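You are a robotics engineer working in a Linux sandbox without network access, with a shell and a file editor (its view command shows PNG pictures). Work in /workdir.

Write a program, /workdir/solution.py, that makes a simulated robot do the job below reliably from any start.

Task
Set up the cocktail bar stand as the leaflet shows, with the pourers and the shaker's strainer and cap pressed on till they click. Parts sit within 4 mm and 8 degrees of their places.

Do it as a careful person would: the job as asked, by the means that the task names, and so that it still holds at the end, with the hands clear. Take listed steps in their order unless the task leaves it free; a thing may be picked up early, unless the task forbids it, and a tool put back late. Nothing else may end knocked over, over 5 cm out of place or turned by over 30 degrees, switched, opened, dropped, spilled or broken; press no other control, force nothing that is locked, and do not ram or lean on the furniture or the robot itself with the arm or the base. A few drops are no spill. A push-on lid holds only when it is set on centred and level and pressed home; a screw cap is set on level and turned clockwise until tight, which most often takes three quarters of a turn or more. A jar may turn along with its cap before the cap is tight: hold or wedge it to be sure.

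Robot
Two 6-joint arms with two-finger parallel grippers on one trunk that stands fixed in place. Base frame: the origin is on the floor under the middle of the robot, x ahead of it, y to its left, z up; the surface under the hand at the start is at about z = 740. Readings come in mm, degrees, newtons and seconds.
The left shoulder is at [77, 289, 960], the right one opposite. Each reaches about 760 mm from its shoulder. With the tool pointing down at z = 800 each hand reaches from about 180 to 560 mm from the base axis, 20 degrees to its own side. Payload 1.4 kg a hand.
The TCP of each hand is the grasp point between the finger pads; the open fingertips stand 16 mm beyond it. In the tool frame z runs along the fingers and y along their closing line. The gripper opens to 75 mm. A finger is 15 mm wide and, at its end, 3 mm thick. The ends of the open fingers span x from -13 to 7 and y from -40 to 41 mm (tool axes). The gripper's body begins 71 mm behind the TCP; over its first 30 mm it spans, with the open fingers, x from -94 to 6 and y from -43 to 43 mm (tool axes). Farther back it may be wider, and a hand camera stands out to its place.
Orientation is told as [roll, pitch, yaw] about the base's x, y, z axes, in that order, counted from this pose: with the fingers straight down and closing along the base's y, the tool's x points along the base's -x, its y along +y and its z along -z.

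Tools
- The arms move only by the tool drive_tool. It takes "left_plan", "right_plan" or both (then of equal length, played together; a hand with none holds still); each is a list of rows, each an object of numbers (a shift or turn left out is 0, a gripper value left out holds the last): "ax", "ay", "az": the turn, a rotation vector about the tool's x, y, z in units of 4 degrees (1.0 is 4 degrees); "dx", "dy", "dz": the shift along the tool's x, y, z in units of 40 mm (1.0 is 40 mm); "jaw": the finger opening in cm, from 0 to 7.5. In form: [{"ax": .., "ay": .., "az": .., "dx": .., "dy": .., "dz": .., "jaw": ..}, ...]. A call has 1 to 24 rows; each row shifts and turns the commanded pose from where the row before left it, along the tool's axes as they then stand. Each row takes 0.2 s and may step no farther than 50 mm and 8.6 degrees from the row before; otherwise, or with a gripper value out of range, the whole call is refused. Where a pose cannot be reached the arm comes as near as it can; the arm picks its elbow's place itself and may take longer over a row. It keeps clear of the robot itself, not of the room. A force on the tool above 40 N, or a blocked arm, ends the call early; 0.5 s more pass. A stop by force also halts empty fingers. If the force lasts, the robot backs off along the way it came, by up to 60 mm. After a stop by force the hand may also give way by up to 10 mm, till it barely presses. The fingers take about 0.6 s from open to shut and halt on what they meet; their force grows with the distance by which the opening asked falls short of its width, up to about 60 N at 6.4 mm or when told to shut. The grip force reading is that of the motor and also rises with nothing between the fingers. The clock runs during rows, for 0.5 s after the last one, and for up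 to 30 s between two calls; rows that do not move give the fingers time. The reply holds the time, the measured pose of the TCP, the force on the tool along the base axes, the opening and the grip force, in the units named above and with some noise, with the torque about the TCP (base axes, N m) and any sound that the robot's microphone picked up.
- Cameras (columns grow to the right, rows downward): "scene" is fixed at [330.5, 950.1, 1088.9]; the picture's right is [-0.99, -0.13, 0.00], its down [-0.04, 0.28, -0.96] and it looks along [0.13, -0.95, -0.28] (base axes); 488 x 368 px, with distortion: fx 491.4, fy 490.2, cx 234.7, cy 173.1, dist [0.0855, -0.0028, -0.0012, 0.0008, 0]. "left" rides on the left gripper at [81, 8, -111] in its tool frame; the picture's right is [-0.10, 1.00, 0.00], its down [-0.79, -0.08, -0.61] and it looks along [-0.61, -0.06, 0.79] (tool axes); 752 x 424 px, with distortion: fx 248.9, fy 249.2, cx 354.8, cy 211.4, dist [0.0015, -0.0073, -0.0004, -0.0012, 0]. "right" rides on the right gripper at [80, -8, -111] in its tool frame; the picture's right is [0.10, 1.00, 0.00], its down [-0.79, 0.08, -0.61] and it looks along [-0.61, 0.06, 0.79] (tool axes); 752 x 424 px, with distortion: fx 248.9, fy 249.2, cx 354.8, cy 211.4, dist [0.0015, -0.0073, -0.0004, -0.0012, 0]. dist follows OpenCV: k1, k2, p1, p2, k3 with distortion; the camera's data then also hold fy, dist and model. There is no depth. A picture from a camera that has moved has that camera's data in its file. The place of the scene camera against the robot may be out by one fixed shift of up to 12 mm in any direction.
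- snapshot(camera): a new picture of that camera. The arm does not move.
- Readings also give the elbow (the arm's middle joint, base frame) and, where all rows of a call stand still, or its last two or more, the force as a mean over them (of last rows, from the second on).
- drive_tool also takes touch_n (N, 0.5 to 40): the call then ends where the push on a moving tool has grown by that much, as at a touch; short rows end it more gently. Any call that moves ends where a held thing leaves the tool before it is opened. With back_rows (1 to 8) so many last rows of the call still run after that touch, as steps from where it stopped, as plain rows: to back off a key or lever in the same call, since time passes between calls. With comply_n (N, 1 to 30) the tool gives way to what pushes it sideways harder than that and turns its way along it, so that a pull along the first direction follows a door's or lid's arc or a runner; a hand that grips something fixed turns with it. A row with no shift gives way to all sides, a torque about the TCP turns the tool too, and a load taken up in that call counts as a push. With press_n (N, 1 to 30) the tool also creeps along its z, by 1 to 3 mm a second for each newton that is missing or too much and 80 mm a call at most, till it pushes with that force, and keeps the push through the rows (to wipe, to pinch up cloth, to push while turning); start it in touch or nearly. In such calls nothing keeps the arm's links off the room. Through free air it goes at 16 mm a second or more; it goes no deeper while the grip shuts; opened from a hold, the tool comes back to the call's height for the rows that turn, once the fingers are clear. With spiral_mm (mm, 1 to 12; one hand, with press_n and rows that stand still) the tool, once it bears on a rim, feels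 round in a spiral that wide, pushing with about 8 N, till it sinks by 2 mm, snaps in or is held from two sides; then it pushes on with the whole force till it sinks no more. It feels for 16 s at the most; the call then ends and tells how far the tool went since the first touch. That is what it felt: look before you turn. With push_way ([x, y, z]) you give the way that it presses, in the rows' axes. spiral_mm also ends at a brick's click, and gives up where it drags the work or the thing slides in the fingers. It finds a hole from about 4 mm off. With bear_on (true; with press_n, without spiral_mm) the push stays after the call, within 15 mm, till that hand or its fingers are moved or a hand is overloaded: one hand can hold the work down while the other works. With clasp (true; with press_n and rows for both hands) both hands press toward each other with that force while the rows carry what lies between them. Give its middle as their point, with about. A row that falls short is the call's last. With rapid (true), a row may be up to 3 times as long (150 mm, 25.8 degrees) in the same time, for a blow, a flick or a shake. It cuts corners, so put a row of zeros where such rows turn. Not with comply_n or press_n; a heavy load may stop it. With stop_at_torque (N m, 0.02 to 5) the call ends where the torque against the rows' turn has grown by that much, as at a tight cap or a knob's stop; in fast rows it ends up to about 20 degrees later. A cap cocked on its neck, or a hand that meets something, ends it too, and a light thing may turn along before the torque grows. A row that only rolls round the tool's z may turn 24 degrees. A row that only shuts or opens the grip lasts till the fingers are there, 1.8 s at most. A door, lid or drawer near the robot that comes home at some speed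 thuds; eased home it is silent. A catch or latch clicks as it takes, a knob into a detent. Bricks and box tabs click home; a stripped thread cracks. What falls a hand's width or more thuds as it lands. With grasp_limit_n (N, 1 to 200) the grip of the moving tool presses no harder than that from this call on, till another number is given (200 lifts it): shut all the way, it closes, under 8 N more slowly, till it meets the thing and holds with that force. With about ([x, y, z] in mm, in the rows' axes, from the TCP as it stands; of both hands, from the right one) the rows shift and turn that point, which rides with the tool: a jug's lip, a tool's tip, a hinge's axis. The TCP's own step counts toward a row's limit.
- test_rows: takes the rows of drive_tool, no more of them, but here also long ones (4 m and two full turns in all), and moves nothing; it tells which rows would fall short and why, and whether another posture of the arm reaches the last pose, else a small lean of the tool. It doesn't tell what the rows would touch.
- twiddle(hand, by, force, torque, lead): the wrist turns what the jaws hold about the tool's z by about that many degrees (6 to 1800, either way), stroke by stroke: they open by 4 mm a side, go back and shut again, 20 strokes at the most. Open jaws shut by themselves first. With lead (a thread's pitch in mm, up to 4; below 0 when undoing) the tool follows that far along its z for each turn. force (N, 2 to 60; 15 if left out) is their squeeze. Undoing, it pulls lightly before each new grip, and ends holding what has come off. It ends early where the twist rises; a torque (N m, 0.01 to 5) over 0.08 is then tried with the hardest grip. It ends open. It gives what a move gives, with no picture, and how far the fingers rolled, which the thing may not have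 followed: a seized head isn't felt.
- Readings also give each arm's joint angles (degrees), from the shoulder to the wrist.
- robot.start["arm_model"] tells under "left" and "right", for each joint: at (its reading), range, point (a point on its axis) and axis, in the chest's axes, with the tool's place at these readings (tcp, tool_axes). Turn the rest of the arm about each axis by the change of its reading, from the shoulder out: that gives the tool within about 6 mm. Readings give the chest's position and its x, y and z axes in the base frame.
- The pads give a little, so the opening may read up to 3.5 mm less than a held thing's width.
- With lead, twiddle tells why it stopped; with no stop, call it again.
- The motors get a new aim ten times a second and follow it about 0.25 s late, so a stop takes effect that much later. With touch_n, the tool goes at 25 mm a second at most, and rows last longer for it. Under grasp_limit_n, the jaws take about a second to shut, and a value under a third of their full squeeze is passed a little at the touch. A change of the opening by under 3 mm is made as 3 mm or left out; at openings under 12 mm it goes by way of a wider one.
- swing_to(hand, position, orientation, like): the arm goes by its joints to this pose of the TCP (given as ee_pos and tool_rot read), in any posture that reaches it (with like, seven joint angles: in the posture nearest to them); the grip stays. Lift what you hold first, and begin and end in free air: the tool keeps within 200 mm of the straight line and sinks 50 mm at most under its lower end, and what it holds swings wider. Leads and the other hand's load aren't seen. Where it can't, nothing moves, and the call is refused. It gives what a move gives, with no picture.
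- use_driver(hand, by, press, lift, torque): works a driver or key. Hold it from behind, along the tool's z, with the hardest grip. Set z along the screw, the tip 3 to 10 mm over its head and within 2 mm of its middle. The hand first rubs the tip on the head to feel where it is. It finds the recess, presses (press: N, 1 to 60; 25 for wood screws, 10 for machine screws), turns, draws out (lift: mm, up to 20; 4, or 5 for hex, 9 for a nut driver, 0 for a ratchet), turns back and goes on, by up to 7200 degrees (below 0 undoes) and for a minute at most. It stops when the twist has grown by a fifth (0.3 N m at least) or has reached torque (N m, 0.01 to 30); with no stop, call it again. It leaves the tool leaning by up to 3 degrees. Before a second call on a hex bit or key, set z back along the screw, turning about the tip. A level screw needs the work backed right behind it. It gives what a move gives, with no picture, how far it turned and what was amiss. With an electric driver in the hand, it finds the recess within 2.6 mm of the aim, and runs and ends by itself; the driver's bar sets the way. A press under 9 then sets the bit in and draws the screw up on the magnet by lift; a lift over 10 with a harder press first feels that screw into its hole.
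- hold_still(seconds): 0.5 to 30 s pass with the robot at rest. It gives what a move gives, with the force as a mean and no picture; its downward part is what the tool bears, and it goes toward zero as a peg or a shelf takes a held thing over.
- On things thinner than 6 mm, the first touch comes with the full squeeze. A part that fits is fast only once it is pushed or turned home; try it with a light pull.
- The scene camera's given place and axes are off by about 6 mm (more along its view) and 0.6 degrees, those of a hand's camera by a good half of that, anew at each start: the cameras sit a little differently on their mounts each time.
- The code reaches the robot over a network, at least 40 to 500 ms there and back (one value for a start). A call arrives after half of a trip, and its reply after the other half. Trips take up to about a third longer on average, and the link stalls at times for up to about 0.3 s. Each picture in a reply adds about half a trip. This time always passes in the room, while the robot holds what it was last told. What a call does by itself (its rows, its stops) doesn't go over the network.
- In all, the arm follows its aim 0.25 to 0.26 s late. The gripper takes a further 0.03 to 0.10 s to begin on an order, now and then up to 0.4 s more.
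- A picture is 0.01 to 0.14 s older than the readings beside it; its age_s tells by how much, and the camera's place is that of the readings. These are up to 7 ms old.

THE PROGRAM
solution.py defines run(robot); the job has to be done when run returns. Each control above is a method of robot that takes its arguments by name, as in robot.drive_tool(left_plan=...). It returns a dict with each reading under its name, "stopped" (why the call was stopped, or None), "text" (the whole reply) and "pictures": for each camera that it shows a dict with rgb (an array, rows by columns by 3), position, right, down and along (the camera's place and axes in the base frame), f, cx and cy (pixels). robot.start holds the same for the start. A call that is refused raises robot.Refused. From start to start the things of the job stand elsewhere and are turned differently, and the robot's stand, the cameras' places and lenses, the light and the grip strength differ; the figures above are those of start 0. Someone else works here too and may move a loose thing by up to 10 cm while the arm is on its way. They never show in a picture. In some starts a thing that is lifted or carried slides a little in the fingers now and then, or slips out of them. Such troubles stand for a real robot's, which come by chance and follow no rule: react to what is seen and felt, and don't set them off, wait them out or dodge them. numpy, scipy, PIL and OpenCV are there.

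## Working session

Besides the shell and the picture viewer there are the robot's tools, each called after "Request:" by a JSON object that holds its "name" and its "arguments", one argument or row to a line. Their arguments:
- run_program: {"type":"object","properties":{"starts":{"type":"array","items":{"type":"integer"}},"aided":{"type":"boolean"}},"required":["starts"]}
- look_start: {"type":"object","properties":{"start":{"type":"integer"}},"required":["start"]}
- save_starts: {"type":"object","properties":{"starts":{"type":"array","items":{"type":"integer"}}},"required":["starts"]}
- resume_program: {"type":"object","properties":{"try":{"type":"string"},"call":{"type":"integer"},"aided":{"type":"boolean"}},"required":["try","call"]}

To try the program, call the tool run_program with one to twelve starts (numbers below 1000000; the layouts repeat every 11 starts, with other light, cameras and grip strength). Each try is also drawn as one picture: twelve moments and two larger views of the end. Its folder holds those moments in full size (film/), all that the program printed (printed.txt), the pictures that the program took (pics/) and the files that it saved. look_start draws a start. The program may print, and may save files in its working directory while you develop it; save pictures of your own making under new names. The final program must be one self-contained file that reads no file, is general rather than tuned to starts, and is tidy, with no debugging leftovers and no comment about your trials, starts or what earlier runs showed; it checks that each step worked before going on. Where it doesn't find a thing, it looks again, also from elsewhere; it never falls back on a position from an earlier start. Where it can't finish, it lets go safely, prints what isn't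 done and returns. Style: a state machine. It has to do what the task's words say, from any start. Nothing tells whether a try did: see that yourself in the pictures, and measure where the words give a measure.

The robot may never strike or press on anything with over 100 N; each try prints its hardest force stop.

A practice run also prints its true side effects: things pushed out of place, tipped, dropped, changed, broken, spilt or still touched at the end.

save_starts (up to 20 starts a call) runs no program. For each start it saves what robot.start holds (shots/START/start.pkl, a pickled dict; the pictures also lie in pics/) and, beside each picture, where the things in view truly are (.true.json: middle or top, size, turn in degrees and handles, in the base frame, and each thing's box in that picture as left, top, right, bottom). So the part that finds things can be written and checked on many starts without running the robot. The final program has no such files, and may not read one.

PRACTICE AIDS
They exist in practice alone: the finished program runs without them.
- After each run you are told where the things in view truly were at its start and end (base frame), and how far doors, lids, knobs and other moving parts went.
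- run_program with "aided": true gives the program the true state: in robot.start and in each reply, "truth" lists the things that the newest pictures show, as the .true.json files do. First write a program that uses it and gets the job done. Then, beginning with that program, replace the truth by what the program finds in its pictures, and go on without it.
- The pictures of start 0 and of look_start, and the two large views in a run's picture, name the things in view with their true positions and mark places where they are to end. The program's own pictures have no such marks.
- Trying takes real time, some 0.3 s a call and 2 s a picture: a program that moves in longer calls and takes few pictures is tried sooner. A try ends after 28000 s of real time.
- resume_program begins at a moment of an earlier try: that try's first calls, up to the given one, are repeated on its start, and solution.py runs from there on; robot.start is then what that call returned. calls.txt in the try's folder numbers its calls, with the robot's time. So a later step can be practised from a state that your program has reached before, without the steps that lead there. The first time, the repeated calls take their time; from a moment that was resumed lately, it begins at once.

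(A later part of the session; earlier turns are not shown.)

```bash
cd /workdir; sed -n 300,640p runs/048_start201/printed.txt | grep -v "^    stand \|lag\|^\[.*\(insert\|withdraw\|choose\)" | cut -c1-135 | awk 'NR<=40 || NR>=150'
```

```text
    in hand 0.011 SLID 0.017
   held [27.7 -0.8  2.7] [ 0.  -0.5 -0.5] T[-7, 6, 64] z[899.0, 946.0] tilt7 yaw-131.0
    follow stand False 0.28 0.0 [-300. -300.    0.] -21.0
    rim [0. 0. 0.] 0.0
  touch way 0 [-6.1 -2.  -9. ]
    in hand 0.025
   held [ 7.7 -0.5  1.4] [ 0.  -0.2 -0.2] T[-7, 4, 71] z[873.0, 920.0] tilt8 yaw-131.0
    rim [0. 0. 0.] 0.0
    foot [  0.9 -12.1 -46.9] [1.2, 0.2, -0.2]
[390 887s] lower
    in hand 0.02
   held [-3.4  2.2 -3.7] [-0.1  0.9  1.2] T[-3, 6, 69] z[885.0, 933.0] tilt8 yaw-132.0
    follow stand False 0.3 0.2 [-110.1    5.7    0. ] 12.0
    rim [0. 0. 0.] 0.0
    foot [-12.7 -14.  -30.6] [0.2, 0.3, -2.4]
    in hand 0.007 SLID 0.01
   held [ 9.3  3.3 -0.6] [-0.1  0.3  1.8] T[0, 5, 74] z[930.0, 977.0] tilt8 yaw-132.0
    follow stand False 0.0 0.0 [-300. -300.    0.] -21.0
    rim [0. 0. 0.] 0.0
  touch way 0 [-3.4  2.9 -5.4]
    in hand 0.021
   held [-2.1 -3.6  0.9] [ 0.1 -0.1 -1.9] T[-5, 6, 72] z[890.0, 938.0] tilt9 yaw-130.0
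    rim [0. 0. 0.] 0.0
    foot [  4.3  12.6 -30.3] [-2.5, -1.8, 1.5]
[407 921s] lower
    in hand 0.02
   held [-2.2 -0.4 -0.4] [ 0.   0.1 -0.2] T[-5, 6, 70] z[883.0, 931.0] tilt8 yaw-131.0
    rim [0. 0. 0.] 0.0
    foot [-12.2  -9.4 -35.4] [-0.9, -1.1, 1.4]
    in hand 0.011
   held [ 4.   2.7 -1.8] [-0.1  0.6  1.6] T[-3, 6, 72] z[931.0, 979.0] tilt8 yaw-131.0
    follow stand False 0.0 0.0 [-300. -300.    0.] -21.0
    rim [0. 0. 0.] 0.0
  touch way 0 [-1.1  0.6 -5. ]
    in hand 0.016 SWUNG 0.018
   held [-2.1 -0.4 18.4] [  0.  -11.6  -0.2] T[-5, 62, 22] z[838.0, 883.0] tilt0 yaw124.0
    rim [0. 0. 0.] 0.0
    foot [  7.1  -5.4 -32.5] [-2.4, -1.2, 1.9]
[421 951s] lower
    in hand 0.027
   held [ 3.9  4.6 -1.6] [-0.5  0.6  2.4] T[24, 17, 69] z[879.0, 930.0] tilt24 yaw-164.0
    rim [ 0.2  0.2 -0. ] 0.36
    foot [ 25.5  -3.  -36. ] [-3.5, -2.9, 0.0]
[547 1213s] lower
    in hand 0.014 SWUNG 0.022
   held [-6.2  4.  16.1] [ -0.4 -10.3   2. ] T[-5, 71, 22] z[838.0, 883.0] tilt0 yaw124.0
    rim [-0.1  0.1  0. ] 0.4
    foot [  6.1   1.8 -31.7] [0.6, -0.9, -1.5]
    in hand 0.025
   held [-2.7  0.1  0. ] [-0.  -0.1  0.1] T[9, 9, 72] z[929.0, 981.0] tilt22 yaw-165.0
    rim [-0.1  0.5  0. ] 0.45
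  touch way 0 [-2.2  3.2 -3.5]
    in hand 0.022
   held [ 3.8 -2.8  1.2] [ 0.6 -0.1 -1.4] T[19, 21, 68] z[885.0, 937.0] tilt33 yaw-168.0
    rim [-0.1  0.1  0. ] 0.29
    foot [ 13.7 -16.3 -29.4] [-4.4, -3.6, -0.7]
[565 1249s] lower
    in hand 0.022
   held [-0.4 -1.6  1.8] [ 0.4 -0.6 -0.7] T[-9, 67, 15] z[838.0, 883.0] tilt0 yaw124.0
    rim [0.1 0.1 0. ] 0.28
    foot [ -5.3  -2.9 -25.4] [0.6, 0.5, -0.3]
TROUBLE green pourer: the part does not go in
[569 1258s] recover
[569 1258s] try_again
    in hand 0.016 SLID 0.025
   held [-9.2 -1.2 -5.9] [ 0.  -0.2 -0.6] T[15, 18, 57] z[950.0, 1002.0] tilt32 yaw-165.0
[572 1261s] put_away
  put cost 30.8 [274.2  77.3 740. ] [0. 0. 1.]
[579 1289s] set_down
    in hand 0.01 SLID 0.011
   held [-13.   -2.   -9.6] [ 0.4 -0.2 -1.3] T[1, 25, 40] z[805.0, 857.0] tilt30 yaw-126.0
  set down [-4.3 -3.  -5.1] [0. 0. 1.]
[583 1296s] release
[586 1301s] inspect
    sight [4.7 5.7 0.1] [ 0.7 -0.5  0. ] 0.14 T[-5, 9, -13] z[738.0, 762.0] tilt90 yaw164.0
[587 1301s] make_sure
  make sure 0.7 [ 7.6 15.8 -3. ] T[-8, -1, -9] z[738.0, 762.0] tilt90 yaw164.0
[594 1318s] plan
green pourer cost 17.6 left axis [-0.4 -0.  -0.9] at [277.9  90.4 759.5]
[594 1318s] approach
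    sight [ 3.3  9.6 -0.3] [-0.5 -0.1  0. ] 0.26 T[-11, -11, -9] z[738.0, 762.0] tilt90 yaw164.0
[601 1361s] grasp
  at grip [ 1.9 -0.8 -0.6] [ 0.2 -0.2 -0.1]
  closed 18.5 20.0
[607 1371s] lift
  risen [ 0.9 -2.1 19.9] [-0.4 -0.4 -0.2]
    in hand 0.049
   held [-1.8 -0.  -1.2] [ 0.1  0.2 -0. ] T[-8, -11, -11] z[756.0, 784.0] tilt90 yaw-176.0
[609 1373s] carry
  put cost 14.6 [495.5  55.7 839.5] [0. 0. 1.]
    in hand 0.044 SLID 0.045
   held [-1.8  0.7  3.2] [-0.3  0.1  0.1] T[-1, -3, -9] z[869.0, 897.0] tilt90 yaw-117.0
    rim [-0.2  0.8  0. ] 0.33
  touch way 1 [-3.3 -1.2 -5. ]
    in hand 0.098
   held [-0.4  0.5 -0.2] [-0.4  0.4  0.1] T[-2, -4, -9] z[847.0, 875.0] tilt90 yaw-117.0
    rim [-0.1  0.2 -0. ] 0.3
    foot [ 2.4 -1.2 -3.7] [-5.0, 3.0, 3.6]
    in hand 0.053 SLID 0.061
   held [-1.  -0.2  5.7] [ 0.1 -0.3 -0. ] T[-3, -2, -5] z[861.0, 889.0] tilt90 yaw-118.0
    rim [-0.2  0.7 -0. ] 0.33
  touch way 0 [-2.3  2.4 -3.3]
    in hand 0.092
   held [-0.3 -0.1  0.1] [ 0.3  0.4 -0.1] T[-4, -2, -7] z[847.0, 876.0] tilt88 yaw-115.0
    rim [-0.  -0.7 -0. ] 0.3
    foot [ 0.   5.5 -6.4] [0.6, 0.1, 5.3]
[638 1432s] lower
    in hand 0.074
   held [-0.5  0.  -0.8] [ 0.1  0.  -0. ] T[-4, -1, -8] z[846.0, 877.0] tilt87 yaw-113.0
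    rim [ 1.2 -0.9  0. ] 0.23
    foot [ 7.5 -3.  -4.9] [1.9, -0.5, 9.0]
[640 1434s] release
[643 1440s] inspect
    sight [ 0.7  0.2 -0.2] [-3.4  2.  -0. ] 0.53 T[-6, 0, -1] z[841.0, 881.0] tilt73 yaw-94.0
[644 1440s] plan_press
  regrip cost 3.5 left axis [-0.4 -0.  -0.9]
[644 1440s] approach
    sight [ 1.5 -0.9  0.1] [-0.3  0.3  0. ] 0.37 T[-7, 1, -1] z[841.0, 881.0] tilt73 yaw-94.0
[647 1443s] grasp
  at grip [-0.4  1.1 -2.6] [0.7 0.5 0.3]
  closed 0.0 5
TROUBLE green pourer: the fingers did not close on the part
[653 1454s] recover
[656 1459s] make_sure
    follow stand False 0.34 0.34 [-0.3 -0.3  0. ] 0.2
  make sure 1.0 [ 0.5 -1.2  0.7] T[-7, 2, -2] z[841.0, 881.0] tilt73 yaw-95.0
[662 1469s] plan_press
  regrip cost 4.5 right axis [-0.4 -0.  -0.9]
[662 1469s] approach
    sight [-2.8 -1.2 -0.1] [-0.2 -0.3  0. ] 0.21 T[-5, 3, -2] z[841.0, 881.0] tilt73 yaw-95.0
[665 1481s] grasp
  at grip [0.4 0.9 1.6] [ 0.1 -0.1 -0.1]
  closed 0.0 5
TROUBLE green pourer: the fingers did not close on the part
[670 1491s] recover
[673 1495s] make_sure
    follow stand False 0.33 0.33 [-1.2  0.9  0. ] 0.1
  make sure 0.73 [-1.2 -0.2 -0.4] T[-3, 4, -1] z[841.0, 881.0] tilt73 yaw-95.0
[679 1505s] plan_press
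  regrip cost 3.6 right axis [-0.4 -0.  -0.9]
[679 1505s] approach
    sight [-1.2 -3.2 -0.1] [0.4 0.2 0. ] 0.14 T[-2, 7, -1] z[841.0, 881.0] tilt73 yaw-95.0
[682 1513s] grasp
  at grip [ 0.1  0.9 -2.6] [-0.2  0.2  0.2]
  closed 0.0 5
TROUBLE green pourer: the fingers did not close on the part
[686 1521s] recover
[689 1526s] make_sure
    follow stand False 0.32 0.32 [-1.2  0.4  0. ] -0.0
  make sure 0.88 [ 2.8  3.9 -1.3] T[-5, 3, 0] z[841.0, 881.0] tilt73 yaw-95.0
[695 1533s] plan_press
```

```bash
cd /workdir; sed -n 558,592p runs/048_start209/printed.txt | cut -c1-150; cat dev/src/g_room.py; sed -n 1,60p dev/src/a_kin.py | grep -n "LIMIT\|def joint_room\|ROOM\|RANGE" ; sed -n 60,118p dev/src/a_kin.py
```

```text
    sight [-2.1 -0.1 -2.1] [ 0.1  0.1 -0. ] 0.38 T[5, 0, 2] z[758.0, 858.0] tilt0 yaw88.0
[686 1475s] choose
[686 1475s] plan
strainer cost 6.2 right axis [ 0.2 -0.  -1. ] at [ 205.5 -221.3  762.5]
[686 1475s] approach
    lag [-0.2  0.6 -0.6]
    lag [-0.1  0.7 -0.4]
    lag [-0.6 -0.  -0.3]
    sight none 131 [-11.8  19.5]
TROUBLE strainer: the part is not where it was
[693 1488s] recover
[696 1492s] make_sure
  make sure 0 [0. 0. 0.] T[-32, -21, 0] z[740.0, 785.0] tilt0 yaw-150.0
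TROUBLE strainer: the part is lost
[703 1510s] recover
[703 1510s] choose
[703 1510s] search
  candidate strainer [ 169.5 -240.3  762.5] [0. 0. 1.] 1.36 T[4, -2, 0] z[740.0, 785.0] tilt0 yaw-150.0
  confirmed 0.68 [ 168.1 -241.3  763.1] [ 0. -0.  1.] T[6, -1, -1] z[740.0, 785.0] tilt0 yaw-150.0
  candidate strainer [ 169.5 -239.3  762.5] [0. 0. 1.] 1.4 T[4, -3, 0] z[740.0, 785.0] tilt0 yaw-150.0
  confirmed 0.64 [ 169.  -239.3  762.9] [0. 0. 1.] T[5, -3, -1] z[740.0, 785.0] tilt0 yaw-150.0
[750 1619s] choose
[750 1619s] plan
strainer cost inf left axis [ 0.3 -0.  -0.9] at [ 169.  -239.3  762.9]
TROUBLE strainer: no arm can take the part
[750 1619s] recover
[750 1619s] make_sure
  make sure 0.75 [-0.  -0.5 -0. ] T[5, -2, -1] z[740.0, 785.0] tilt0 yaw-150.0
[758 1635s] choose
[758 1635s] plan
strainer cost inf left axis [ 0.3 -0.  -0.9] at [ 168.9 -239.8  762.9]
TROUBLE strainer: no arm can take the part
[758 1635s] recover
[761 1641s] make_sure
  make sure 0.74 [ 0.1  0.  -1. ] T[5, -2, 0] z[740.0, 785.0] tilt0 yaw-150.0


# ---------------------------------------------------------------- keeping clear

# The robot's own body, with the margin that the robot keeps from it.
PLATFORM = Board((400, 862, 92), {}).put(-28, 0, 0, floor=777)
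ARM_POSTS = [Body(Shape([(0, 65), (290, 65)]), arm_base(side) - 105 * UP) for side in SIGN]
TRUNK = Body(Shape([(0, 130), (600, 130)]), [-120, 0, 800])
FAR = 40.


def clearance(solids, side, joints, tcp, axes, balls):
    """For each pose, the least distance (up to FAR) from the hand's balls to the solids, and to the table."""
    links = forward(side, joints)[2][:, 1:]
    centres = np.concatenate([tcp[:, None] + balls[:, :3] @ axes.transpose(0, 2, 1), links], 1)
    radii = np.r_[balls[:, 3], 48, 42]
    gaps = np.full(len(tcp), FAR)
    for solid in solids:
        pose, ball = np.nonzero(((centres - solid.middle) ** 2).sum(-1) < (solid.reach + FAR + radii) ** 2)
        np.minimum.at(gaps, pose, solid.distance(centres[pose, ball]) - radii[ball])
    return gaps, (centres[..., 2] - radii).min(1) - TABLE


def find_path(arm, goal, solids, balls, held=None):
    """Corners of a joint path that keeps clear, with a margin that grows away from its ends."""
    if not joint_room(goal) > -1:
        raise OutOfReach(f'a place is out of the {arm.side} arm\'s reach')
    ends = np.array([arm.read, goal])
    end_tcp, end_axes = arm.tool(ends)
    end_gaps, end_heights = clearance(solids, arm.side, ends, end_tcp, end_axes, balls)
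    cruise = np.clip(end_heights.min() - 5, 115, 165)

    def cost(paths):
        share = np.linspace(0, 1, 36 // (paths.shape[1] - 1) + 1)[1:, None]
        joints = (paths[:, :-1, None] * (1 - share) + paths[:, 1:, None] * share).reshape(-1, 6)
        tcp, axes = arm.tool(joints)
        gaps, heights = clearance(solids, arm.side, joints, tcp, axes, balls)
        away = tcp[:, None] - end_tcp
        short = ((end_gaps - 1 + .25 * norm(away)).min(1).clip(None, 30) - gaps).clip(0)
        # Away from its ends a path also clears a part that may have been moved since it was seen.
        short += .4 * ((end_heights - 2 + .8 * norm(away[..., :2])).min(1).clip(None, cruise) - heights).clip(0)
        if held is not None:
            short += 100 * ((end_axes @ held.axis)[:, 2].min() - .1 - (axes @ held.axis)[:, 2]).clip(0)
        short = short.reshape(len(paths), -1)
        return short.max(1) + short.mean(1), norm(np.diff(paths, axis=1) * [1, 1, 1, .5, .5, .3]).sum(1)

    best, (least, _) = ends, cost(ends[None])
    least = least[0]
    mean, spread = np.array([[0, 0, 60., 0]] * 2), np.array([[40, 40, 50, .15]] * 2)
    for _ in range(6):
        if least < 1:
            break
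        offsets = mean + spread * RNG.normal(size=(50, 2, 4))
        axes = turn((offsets[..., 3:] * end_axes[:, :, 1]).reshape(-1, 3)).reshape(-1, 2, 3, 3) @ end_axes
        corners = arm.joints_for(end_tcp + offsets[..., :3], axes)
        good = joint_room(corners).min(1) > 2
        if not good.any():
            mean, spread = .7 * mean, 1.2 * spread
            continue
        paths = np.array([[ends[0], *pair, ends[1]] for pair in corners[good]])
        short, length = cost(paths)
        order = np.argsort(short + length)
        if short[order[0]] < least:
            best, least = paths[order[0]], short[order[0]]
        mean = offsets[good][order[:5]].mean(0)
    if least > 12:
        raise OutOfReach(f'no clear way for the {arm.side} arm')
    return best[1:]
    y = np.cross(UP, ahead) + 0 * z
    return np.stack([np.cross(y, z), y, z], -1)


def arm_base(side):
    return np.array([60., 300. * SIGN[side], 960.])


def forward(side, q):
    """TCP, tool axes and the places of elbow, forearm end and wrist motor for joint angles q[..., 6]."""
    out = heading(q[..., 0])
    across = np.cross(UP, out)
    a = np.moveaxis(q, -1, 0)[..., None]

    def way(pitch):
        return np.sin(pitch) * out + np.cos(pitch) * UP

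    pitch = a[1] + a[2] + a[3]
    elbow = arm_base(side) + 20 * out + UPPER_ARM * way(a[1])
    forearm = elbow + FOREARM * way(a[1] + a[2] - FOREARM_BEND)
    wrist = forearm + WRIST * way(pitch)
    z = np.cos(a[4]) * way(pitch) + np.sin(a[4]) * across
    y = np.cos(a[5]) * (np.cos(a[4]) * across - np.sin(a[4]) * way(pitch)) + np.sin(a[5]) * way(pitch - np.pi / 2)
    axes = np.stack([np.cross(y, z), y, z], -1)
    return wrist + axes @ WRIST_TO_TCP, axes, np.stack([elbow, forearm, wrist + 65 * way(pitch - np.pi / 2)], -2)


def inverse(side, tcp, axes):
    """Joint angles for tool poses; NaN where they are out of reach."""
    wrist = tcp - axes @ WRIST_TO_TCP - arm_base(side)
    azimuth = np.arctan2(wrist[..., 1], wrist[..., 0])
    out = heading(azimuth)
    across = np.cross(UP, out)
    y, z = axes[..., 1], axes[..., 2]
    swing = np.arcsin(np.clip(dot(z, across), -1, 1))
    pitch = np.arctan2(dot(z, out), z[..., 2]) % (2 * np.pi)
    r = dot(wrist, out) - 20 - WRIST * np.sin(pitch)
    h = wrist[..., 2] - WRIST * np.cos(pitch)
    cos = (r * r + h * h - UPPER_ARM ** 2 - FOREARM ** 2) / (2 * UPPER_ARM * FOREARM)
    bend = np.arccos(np.where(np.abs(cos) <= 1, cos, np.nan))
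    shoulder = np.arctan2(r, h) - np.arctan2(FOREARM * np.sin(bend), UPPER_ARM + FOREARM * cos)
    s, c = np.sin(pitch)[..., None], np.cos(pitch)[..., None]
    level = np.cos(swing)[..., None] * across - np.sin(swing)[..., None] * (s * out + c * UP)
    roll = np.arctan2(dot(y, s * UP - c * out), dot(y, level))
    elbow = bend + FOREARM_BEND
    return np.stack([azimuth, shoulder, elbow, pitch - shoulder - elbow, swing, roll], -1)


def joint_room(q):
    """Degrees to the nearest joint limit, or thirds of the mm left to reach out; negative when out of reach."""
    stretch = (UPPER_ARM + FOREARM) * (np.cos(.1) - np.cos((q[..., 2] - FOREARM_BEND) / 2)) / 3
    return np.nan_to_num(np.minimum(np.degrees(np.minimum(q - JOINT_LOW, JOINT_HIGH - q).min(-1)), stretch), nan=-99.)


def gravity_torque(side, q):
    """Rough torque of the arm's own weight on each joint, N m."""
    tcp, axes, links = forward(side, q[..., None, :] + 1e-4 * np.eye(7, 6))
    height = 1.1 * links[..., 0, 2] + .95 * links[..., 1, 2] + 1.2 * (tcp + axes @ [-38., 0., -120.])[..., 2]
    return 9.81e-3 * (height[..., 6:] - height[..., :6]) / 1e-4
```

```bash
cd /workdir/dev; wc -l src/*.py; ls /workdir/runs | tail -15
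```

```text
   118 src/a_kin.py
   290 src/b_shapes.py
   174 src/c_view.py
   164 src/d_calib.py
   264 src/e_find.py
   263 src/f_move.py
    68 src/g_room.py
   204 src/h_plan.py
   269 src/i_world.py
   146 src/j_handle.py
   156 src/k_job.py
   515 src/l_machine.py
  2631 total
047_start145
047_start147
047_start150
047_start152
048_start200
048_start201
048_start202
048_start203
048_start204
048_start205
048_start206
048_start207
048_start208
048_start209
048_start210
```

```bash
cd /workdir/dev; cat src/l_machine.py
```

```text
# ---------------------------------------------------------------- the state machine

class Job:
    """Each state is a method that does one thing, checks it, and names the next state."""

    PATIENCE = 9
    LABEL_TOLERANCE = np.radians(4)
    AIMS_OFF = (0, 0, 1, -1, 0, 2, -2, 1, -1, 0, 3, -3)

    def __init__(self, robot):
        self.world = World(robot)
        self.setbacks, self.twists = dict.fromkeys([None, *STEPS], 0), dict.fromkeys(STEPS, 0)
        self.step = self.part = self.route = self.arm = self.grip = self.axes = self.spot = self.place = self.vouched = None
        self.after_grasp, self.in_hand, self.attempts, self.clicks = None, False, 0, {}
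        self.to_fetch, self.cleared, self.doubted, self.askew, self.tried, self.reviews = [], [], [], [], [], 0
        self.early = self.misjudged = self.disturbed = False

    # ------------------------------------------------------------ deciding what to do

    def survey(self):
        self.world.survey(min(20 * self.setbacks[None], 40))
        self.to_fetch = [part for part in self.world.parts if walled_in(self.world, part)]
        return self.choose

    def is_done(self, step):
        part = self.world.seated(step.name)
        return part is not None and part.done

    def can_try(self, step):
        return self.setbacks[step.name] < self.PATIENCE and (step.base is None or self.is_done(STEPS[step.base]))

    def choose(self):
        self.early = bool(self.to_fetch)
        for parts, state in ((self.to_fetch, self.plan_fetch), (self.doubted, self.make_sure), (self.askew, self.plan_straighten)):
            if parts:
                self.part = parts.pop()
                self.step = next(step for step in STEPS.values() if step.kind is self.part.kind and self.part.seat in (None, step.name))
                return state
        self.part, self.step = None, next((step for step in STEPS.values() if not self.is_done(step) and self.can_try(step)), None)
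        if self.step is None:
            return self.review if self.disturbed and self.reviews < 4 else self.finish
        if self.world.lost:
            return self.search
        self.part = self.world.seated(self.step.name)
        return self.plan if self.part is None else self.plan_press if self.step.base else self.check_label

    def search(self):
        self.world.search(*self.world.lost.pop())
        return self.choose

    def plan(self):
        world, step = self.world, self.step
        parts = [part for part in world.parts if part.kind is step.kind and not part.seat]
        if not parts:
            world.lost.append((step.kind, None))
            self.setbacks[step.name] += 2
            raise Trouble('the part was not found')
        if step.kind.shape is BOTTLE:
            parts[0].body = sight_label(world, parts[0])
        plans = []
        for staged in (False, True):
            for part in parts:
                if not staged or min(plan[0] for plan in plans) > 16:
                    route = routes(world, step, part, staged)
                    plans.append((*route.first_pick(present_spot(part), self.noise(), self.tried), route, part))
        cost, self.arm, self.grip, spin, self.route, self.part = min(plans, key=lambda plan: plan[0])
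        say(step.name, 'cost', round(cost, 1), self.arm.side, 'axis', self.grip.held.axis, 'at', self.part.body.middle)  #dbg
        if cost > 45:
            self.to_fetch = [part for part in in_the_way(world, self.part) if part.kind not in self.cleared][:1]
            self.cleared += [part.kind for part in self.to_fetch]
        return self.choose if self.to_fetch else self.start_grasp(cost, spin, self.lift)

    def any_route(self):
        route = routes(self.world, self.step, self.part, True)
        return route.stop_short() if self.early else route

    def plan_fetch(self):
        """Put a part down in the open before its turn: one that would be walled in later, or one that is in the way."""
        self.route = self.any_route()
        cost, self.arm, self.grip, spin = self.route.first_pick(present_spot(self.part), 0, self.tried)
        say('fetch', self.part.kind.name, 'cost', round(cost, 1), self.arm.side, 'axis', self.grip.held.axis, 'at', self.part.body.middle)  #dbg
        return self.start_grasp(cost, spin, self.lift)

    def noise(self):
        """After a setback, chance has a say in the plan, so that a way that failed is not simply repeated."""
        return 1.5 * self.setbacks[self.step.name]

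    def plan_in_seat(self, goal, after_grasp):
        """Choose a grip on a seated part that also suits it as the body `goal`."""
        self.route = Route(self.world.arms, SEATED_GRIPS[goal.shape], [Spot(goal)], self.world.obstacles(self.part))
        cost, self.arm, self.grip, spin = self.route.first_pick(Spot(self.part.body), self.noise(), self.tried)
        say('  regrip cost', round(cost, 1), self.arm.side, 'axis', self.grip.held.axis)  #dbg
        return self.start_grasp(cost, spin, after_grasp)

    def plan_press(self):
        self.part.done = self.world.clicks() > self.clicks[self.step.name]
        return self.choose if self.part.done else self.plan_in_seat(self.part.body, self.press)

    def plan_straighten(self):
        self.place = Body(self.part.kind.shape, seat_of(self.world, self.step).body.foot, UP, self.part.body.front)
        return self.plan_in_seat(self.place, self.twist)

    def start_grasp(self, cost, spin, after_grasp):
        if not np.isfinite(cost):
            raise Trouble('no arm can take the part')
        self.axes, self.after_grasp, self.spot = self.grip.poses(self.part.body, spin)[1], after_grasp, None
        self.tried.append(self.axes)
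        return self.approach

    # ------------------------------------------------------------ picking up

    def approach(self):
        world, part = self.world, self.part
        tcp, axes = nearest_pose(self.grip, part.body, self.axes)
        world.travel(self.arm, tcp + hover_height(part.body, self.grip, axes) * UP, axes, jaw=self.grip.opening)
        view = self.arm.look()
        body = spot_check(world, part, view, 9 + self.setbacks[self.step.name])
        if body is None and part is not self.vouched and in_sight(view, part.body.edges(view.eye)[0], world.solids(part)).mean() > .3:
            raise Trouble('the part is not where it was')
        part.body, self.vouched = body or part.body, None
        return self.grasp

    def grasp(self):
        arm, grip, body = self.arm, self.grip, self.part.body
        tcp, axes = nearest_pose(grip, body, self.axes)
        self.disturbed = True
        arm.slide(tcp + (hover_height(body, grip, axes) - 12) * UP, axes, 4)
        if arm.pose[0][2] > tcp[2] + 30:
            arm.feel_down(tcp + 18 * UP, axes)
        arm.line_up(tcp, axes, PADS, 3, (1.2, 1.2, 2.5, .025, .025, .04), 5, 6)
        arm.sink(PADS, (tcp + axes @ PADS)[2] - 2.5 * grip.rough)
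        say('  at grip', *perr(arm, tcp, axes, PADS))  #dbg
        short = (arm.place_of(PADS) - tcp - axes @ PADS)[2]
        if short > (10 if body.lies else 5):
            raise Blocked('the hand did not get down to the part')
        # Fingertips that stop short of a lying part rest on its floor, so it lies higher than was thought.
        body = body.moved(shift=max(short - 4, 0) * body.lies * UP)
        arm.set_jaw(0)
        say('  closed', arm.opening, round(grip.width, 1))  #dbg
        if body.lies and body.shape in (TIN, JIGGER) and arm.opening > 25 and abs(arm.opening + 1 - grip.width) > 3:
            self.part.body = body.moved(turn(np.pi * UP), 0, body.middle)
            raise Trouble('the part lies the other way round')
        if not max(grip.width - 6, grip.width / 2 - 1.5) < arm.opening < grip.width + 4:
            raise Trouble('the fingers did not close on the part')
        held = grip.held if grip.rough else body.seen_from(*arm.pose)
        off_centre = held.middle[1] if abs(held.axis[1]) > .9 else held.at((PADS - held.foot) @ held.axis)[1]
        self.grip, self.in_hand, self.tried = grip.holding(held.moved(shift=[0, -off_centre, 0])), True, []
        return self.after_grasp

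    def look_in_hand(self, hanging):
        view = self.arm.look()
        if self.step.entry is not PIN:
            held = refit_held(self.world, self.part, self.grip.held, view, hanging * (1.15 if self.misjudged else 1.5))
            say('   held', held.foot - self.grip.held.foot, ang(held.axes @ self.grip.held.axes.T), truth(self.part.kind, held.carried(*self.arm.pose)))  #dbg
            keep(view, ('held_' if hanging else 'try_') + self.part.kind.name, held=held, was=self.grip.held, mount=self.arm.calibration.mount[self.arm.side])  #dbg
            self.grip = self.grip.holding(held)
        return view

    def lift(self):
        """Raise the part straight up. Out of a hole it goes by short, checked steps, since it would jam if it tilted."""
        arm, foot, rise = self.arm, self.grip.held.foot, present_spot(self.part).rise + 5
        tcp, axes = arm.pose

        def risen():
            return (arm.place_of(foot) - tcp - axes @ foot)[2]

        for _ in range(20):
            if risen() > rise - 15 or rise < 20:
                break
            arm.settle(tcp + (risen() + 8) * UP, axes, foot, (2., 2., 3., .015, .015, .08), 1, give=.06)
            say('    rise', *perr(arm, tcp, axes, foot))  #dbg
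        else:
            self.in_hand = False
            raise Trouble('the part sticks in its hole')
        arm.lift(rise - risen(), 5)
        with contextlib.suppress(OutOfReach):
            arm.settle(tcp + rise * UP, axes, foot, (15, 15, 8, .2, .2, .2), 3, give=.06)
        say('  risen', *perr(arm, tcp, axes, foot))  #dbg
        self.look_in_hand(True)
        return self.carry

    # ------------------------------------------------------------ putting in

    def go_over(self, cost, spot, spin):
        say('  put cost', round(cost, 1), spot.body.foot, spot.body.axis)  #dbg
        if not np.isfinite(cost):
            raise Trouble('there is no spot for the part in this grip')
        self.spot, self.attempts, self.misjudged, self.clicks[self.step.name] = spot, 0, False, self.world.clicks()
        tcp, self.axes = self.grip.poses(spot.body, spin)
        self.world.travel(self.arm, tcp + spot.rise * UP, self.axes, self.part, self.grip.held)
        return self.set_down if not spot.depth else self.sight_tip if self.step.entry is PIN else self.insert

    def carry(self):
        return self.go_over(*self.route.next_put(self.arm, self.grip, self.noise()))

    def put_away(self):
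        """Free the hand on the table. A part that can't stand is set on its foot only if it can't be laid down."""
        spots = table_spots(self.world, self.part, True, True)
        costs = np.array([stance_costs(self.arm, self.grip, spot, self.world.obstacles(self.part))
                          + 30 * (spot.body.lies == spot.body.shape.stands) for spot in spots])
        spot, spin = np.unravel_index(costs.argmin(), costs.shape)
        return self.go_over(costs[spot, spin], spots[spot], SPINS[spin])

    def level_part(self):
        """Turn the tool so that the part, as it now sits in it, is upright, if the arm reaches that."""
        tcp, axes = nearest_pose(self.grip, self.spot.body, self.axes)
        if joint_room(self.arm.joints_for(tcp + [0 * UP, self.spot.rise * UP], np.array([axes] * 2))).min() > 1:
            self.axes = axes

    def along(self):
        """The level direction in which the camera looks, and so tells least."""
        return unit(np.cross(UP, self.axes[:, 1]))

    def sight_place(self, hanging):
        view = self.look_in_hand(hanging)
        off = self.AIMS_OFF[self.attempts] * self.step.entry.stride * self.along()
        self.place = find_place(self.world, self.part, self.spot, self.grip.held, view).moved(shift=off)
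        self.level_part()

    def mouth(self):
        return self.place.at(self.spot.depth)

    def sunk(self):
        """How far the foot is below the socket's mouth."""
        return self.mouth()[2] - self.arm.place_of(self.grip.held.foot)[2]

    def lengthen(self, amount):
        """The part stands out of the fingers by that much more than was thought."""
        self.grip = self.grip.holding(self.grip.held.moved(shift=-amount * self.grip.held.axis))

    def entry_way(self):
        """The way to draw the foot, a new one for each try. A tall part is drawn across, since it would swing between the pads."""
        arm, held, along = self.arm, self.grip.held, self.along()
        tall = (PADS - held.foot) @ held.axis > 60
        first, second = (np.cross(UP, along), along) if tall else (along, np.cross(UP, along))

        def ease(way):
            tcp, axes, _ = self.step.entry.path(held, self.axes, self.mouth(), way)
            joints = arm.joints_for(tcp, axes)
            gaps, _ = clearance(self.world.obstacles(self.part), arm.side, joints, tcp, axes, self.grip.balls)
            return min(joint_room(joints).min(), 8, gaps.min() + 2.5)

        ways = sorted(((ease(way) + 4 * liked, way) for liked, way in ((1, first), (1, -first), (0, second), (0, -second))
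                       if ease(way) > .5), key=lambda choice: -choice[0])
        if not ways:
            raise OutOfReach('there is no room to work the part in')
        return ways[self.attempts % min(len(ways), 2 + self.attempts // 4)][1]

    def insert(self):
        arm, entry = self.arm, self.step.entry
        self.sight_place(True)
        held, way = self.grip.held, self.entry_way()
        tcp, axes, forces = entry.path(held, self.axes, self.mouth(), way)
        start = tcp[0] + held.shape.profile[0, 1] * np.sin(entry.tilt) * UP
        arm.slide(start + 10 * UP, axes[0], 4, pivot=held.foot)
        arm.line_up(start, axes[0], held.foot, 4, (1., 1., 2.5, .03, .03, .05), 6)
        arm.sink(held.foot, self.mouth()[2] - 4.5)
        touch = self.sunk()
        say('  touch', 'way', round(way @ self.along()), (arm.place_of(held.foot) - self.mouth()) @ np.column_stack([way, np.cross(UP, way), UP]))  #dbg
        if touch < -4.5:
            return self.withdraw
        arm.trace(arm.joints_for(tcp - touch * UP, axes), free=False, load=arm.loading(forces, held.foot))
        self.sight_place(False)
        say('    foot', (arm.place_of(self.grip.held.foot) - self.mouth()) @ np.column_stack([way, np.cross(UP, way), UP]), arm.reply[arm.side + '_contact_force'])  #dbg
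        return self.lower if self.sunk() > max(3, min(touch, 4) + 2.2) else self.withdraw

    def sight_tip(self):
        """A pin's tip shows best high over the stand's front edge, where the steel mirrors the light table."""
        world, arm, held, views = self.world, self.arm, self.grip.held, []
        for tcp in tip_stations(world, arm, self.part, held, self.axes):
            with contextlib.suppress(OutOfReach):
                world.travel(arm, tcp, self.axes, self.part, held)
                views.append(arm.look())
        if views:
            self.grip = self.grip.holding(refit_tip(arm, held, views))
            seen = self.grip.held  #dbg
            say('  tip', len(views), seen.foot - held.foot, truth(self.part.kind, seen.carried(*arm.pose)), 'mine', seen.carried(*arm.pose).axis * 57.3)  #dbg
            for view in views: keep(view, 'tip_' + self.part.kind.name, held=seen, was=held, mount=arm.calibration.mount[arm.side])  #dbg
        self.level_part()
        world.travel(arm, self.spot.body.foot + self.spot.rise * UP - self.axes @ self.grip.held.foot, self.axes, self.part, self.grip.held)
        return self.peck

    def peck(self):
        """Aim the tip at the hole along the shoulder's arc, and dip it in."""
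        arm, foot = self.arm, self.grip.held.foot
        for tries in (0, 10, 6, 6):
            self.sight_place(True)
            before = arm.read
            left = arm.line_up(self.mouth() - self.axes @ foot, self.axes, foot, 5, (.6, .6, 2.5, .05, .05, .2), tries)
            if tries and left < 1.3 and np.abs(arm.read - before).max() < .01:
                break
        arm.sink(foot, self.mouth()[2] - 8, 5)
        say('  peck', round(left, 1), (arm.place_of(foot) - self.mouth()) @ np.column_stack([self.along(), self.axes[:, 1], UP]))  #dbg
        return self.lower if self.sunk() > 6 else self.withdraw

    def withdraw(self):
        """Back off for another try. Where the foot came to rest tells how far it stands out of the fingers."""
        self.attempts += 1
        sunk = self.sunk()
        self.misjudged = not -5 < sunk < self.spot.depth + 4
        self.lengthen(.8 * np.clip(-.5 - sunk, -3, 5))
        self.arm.relax()
        self.arm.lift(14 + max(sunk, 0), 4)
        if self.attempts >= (len(self.AIMS_OFF) if self.step.entry is PIN else 7):
            raise Trouble('the part does not go in')
        return self.sight_tip if self.step.entry is PIN else self.insert

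    def lower(self):
        arm, held = self.arm, self.grip.held
        tcp = self.place.foot - self.axes @ held.foot
        arm.trace(arm.line(tcp - 3 * UP, self.axes, 2, held.foot), free=False, load=arm.loading(-self.step.entry.push * UP, held.foot))
        aimed_at = self.mouth()
        self.sight_place(False)
        say('    foot', arm.place_of(self.grip.held.foot) - self.mouth(), arm.reply[arm.side + '_contact_force'])  #dbg
        off = norm((arm.place_of(self.grip.held.foot) - [aimed_at, self.mouth()])[:, :2]).min()
        if off > 9 or not self.step.entry.enough * self.spot.depth < self.sunk() < self.spot.depth + 7:
            return self.withdraw
        self.take_spot()
        return self.release

    def take_spot(self):
        """The part that was held is now in the socket."""
        self.part.body = Body(self.part.kind.shape, self.spot.body.foot, UP, self.grip.held.carried(*self.arm.pose).front)
        if self.spot is self.route.spots[0]:
            self.part.seat = self.step.name
            self.part.done = self.step.base is None and self.part.kind.shape is not BOTTLE

    def press(self):
        """Push in ever harder pulses till the click. A soft arm that keeps up a hard push counts as blocked."""
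        arm, part, step = self.arm, self.part, self.step
        load, part.body = arm.loading(-UP, self.grip.held.foot), seat_of(self.world, step).body
        if part.kind.shape is POURER:
            self.world.seated(step.base).done = False
        places = []
        for force in range(8, 33, 4):
            arm.drive([arm.read + arm.trail[:, 0] + push * load for push in (force, force, force, 8)])
            say('  press', force, arm.place_of(self.grip.held.foot) - part.body.foot, round(arm.reply[arm.side + '_contact_force'][2]))  #dbg
            if self.world.clicks() > self.clicks[step.name]:
                part.done = True
                return self.release
            places.append(arm.place_of(self.grip.held.foot))
            if norm(places[-1] - places[0]) > 9:
                raise Trouble('the fingers slide on the part')
        raise Trouble('the part did not click')

    def set_down(self):
        arm = self.arm
        self.look_in_hand(True)
        self.level_part()
        tcp = self.spot.body.foot - self.axes @ self.grip.held.foot
        arm.slide(tcp + 5 * UP, self.axes, 3, free=False)
        arm.sink(PADS, (tcp + self.axes @ PADS)[2] - 4, 3)
        body = self.grip.held.carried(*arm.pose)
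        self.part.body = Body(body.shape, self.spot.body.foot + (body.middle - self.spot.body.middle) * [1, 1, 0], self.spot.body.axis, body.front)
        say('  set down', body.foot - self.spot.body.foot, body.axis)  #dbg
        return self.release

    def release(self):
        arm = self.arm
        arm.relax()
        self.in_hand = False
        arm.set_jaw(self.grip.opening)
        arm.lift(hover_height(self.part.body, self.grip, arm.pose[1]), 6)
        return self.inspect

    # ------------------------------------------------------------ checking

    def inspect(self):
        body = spot_check(self.world, self.part, self.arm.look(), 7)
        if body is None:
            return self.make_sure
        if not self.part.seat:
            self.part.body = body
        return self.choose

    def make_sure(self):
        """Look at a part in doubt from three sides. That either vouches for its place, corrects it, or gives it up for lost."""
        world, part = self.world, self.part
        views = world.look_closely(part.kind, part.body)
        if len(views) < 2:
            return self.choose
        if part.seat:
            world.follow_stand(views)
        score, body = confirm(views, part.kind, part.body, world.solids(part))
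        say('  make sure', round(score, 2), body.middle - part.body.middle, truth(part.kind, body))  #dbg
        off = norm(body.middle - part.body.middle)
        if (not score or off > 16) if part.seat else (score < min(.28 + .04 * self.setbacks[self.step.name], .5) or off > 24):
            world.lose(part)
            self.part = None
            raise Trouble('the part is lost')
        self.vouched = part if off < 7 else None
        if not part.seat or self.step.base and not part.done:
            part.body = body
        return self.choose

    def check_label(self):
        part = self.part
        seen = sight_label(self.world, part)
        part.body = Body(BOTTLE, seat_of(self.world, self.step).body.foot, UP, seen.front)
        error = wrap(self.world.stand.yaw - np.arctan2(*-seen.front[1::-1]))
        say('  label error', np.degrees(error).round(1), truth(part.kind, seen), 'stand', np.degrees(self.world.calibration.state[2]).round(1))  #dbg
        part.done = abs(error) < self.LABEL_TOLERANCE
        if part.done:
            return self.choose
        self.twists[self.step.name] += 1
        if self.twists[self.step.name] > 15:
            raise Trouble('the label does not come to the front')
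        self.place = part.body.moved(turn(np.clip(error, -.7, .7) * UP), 0, part.body.foot)
        return self.plan_in_seat(self.place, self.twist)

    def twist(self):
        """Turn a seated part to face as `place` does. It is raised a little, which also frees one that is wedged askew."""
        arm, foot = self.arm, self.grip.held.foot
        tcp, axes = self.grip.poses(Body(self.part.kind.shape, arm.place_of(foot), UP, self.place.front), np.eye(3))
        self.part.body = self.place
        arm.slide(tcp + 3 * UP, axes, 4, free=False, pivot=foot)
        arm.settle(tcp + 2 * UP, axes, PADS, (2, 2, 2.5, .04, .04, .015), 4)
        return self.release

    def review(self):
        """Look the whole stand over for parts that are missing or askew. The first time, each label is checked again."""
        world, parts = self.world, [part for part in self.world.parts if part.seat]
        self.reviews, self.disturbed = self.reviews + 1, False
        views = parts and world.look_at(np.array([part.body.at(part.kind.heights[-1]) for part in parts]), 5, distances=(190, 270), height=110)
        if not views:
            return self.finish
        world.follow_stand(views)
        squared, offsets = [view for view in views if square_up(world, view)], {}
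        for part in parts:
            step = STEPS[part.seat]
            part.body = Body(part.kind.shape, seat_of(world, step).body.foot, UP, part.body.front)
            score, body = confirm(squared, part.kind, part.body, world.solids(part))
            say('  review', part.seat, round(score, 2), body.middle - part.body.middle, truth(part.kind, part.body))  #dbg
            offsets[part.seat] = norm((body.middle - part.body.middle)[:2])
            if score < .6 and not step.base:
                self.doubted.append(part)
            part.done &= self.reviews > 1 or part.kind.shape is not BOTTLE
        self.askew = [part for part in parts if STEPS[part.seat].entry is WELL and part not in self.doubted
                      and all(offsets.get(name, np.inf) > 4 for name in stack_on(part.seat))]
        return self.choose

    # ------------------------------------------------------------ mending and ending

    def note(self, trouble):
        name = self.step and self.step.name
        print(f'{name or "the stand"}: {trouble}')
        self.setbacks[name] += 1
        if self.setbacks[name] > self.PATIENCE + 6:
            return self.report
        if isinstance(trouble, Blocked):
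            self.doubted += [part for part in self.world.could_be_at(self.world.active.pose[0]) if part not in (self.part, *self.doubted)]
        if self.step:
            return self.recover
        return self.choose if self.world.parts else self.survey

    def recover(self):
        arm, part = self.arm, self.part
        if part is None:
            return self.choose
        if self.in_hand:
            return self.release if part.seat else self.try_again if arm.opening > self.grip.width / 2 else self.after_slip
        if arm is self.world.active:
            self.back_off()
        return self.make_sure

    def back_off(self):
        arm, body = self.arm, self.part.body
        arm.relax()
        arm.set_jaw(max(arm.opening, self.grip.opening))
        arm.lift(min(body.at(body.shape.length)[2] + 50 - arm.pose[0][2], 70), 6)

    def try_again(self):
        """The part is still in the hand: try anew, every other time by way of the table."""
        arm, setbacks = self.arm, self.setbacks[self.step.name]
        arm.relax()
        if setbacks > self.PATIENCE + 3:
            arm.sink(self.grip.held.foot, TABLE, 8)
            self.part.body = self.grip.held.carried(*arm.pose)
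            return self.release
        arm.lift(min(TABLE + 150 - arm.place_of(self.grip.held.foot)[2], 35), 5)
        self.look_in_hand(True)
        self.route = self.any_route()
        return self.carry if self.can_try(self.step) and (setbacks % 2 or self.step.entry is PIN) else self.put_away

    def after_slip(self):
        """The part has left the hand. Right over a socket it may have fallen in."""
        part, spot = self.part, self.spot
        part.body, self.in_hand = self.grip.held.carried(*self.arm.pose), False
        fell_in = spot and spot.depth and spot.body.shape is part.kind.shape and norm((part.body.foot - spot.body.foot)[:2]) < 12
        if fell_in:
            self.take_spot()
        else:
            self.world.lose(part)
        self.back_off()
        return self.make_sure if fell_in else self.choose

    def finish(self):
        self.world.park()
        return self.report

    def report(self):
        undone = [name for name, step in STEPS.items() if not self.is_done(step)]
        print('Not done: ' + ', '.join(undone) if undone else 'The stand is set up.')


def run(robot):
    job = Job(robot)
    state = job.survey
    while state:
        try:
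            state = state()
        except (Trouble, robot.Refused, ValueError, IndexError, cv2.error) as trouble:
            state = job.note(trouble)
```

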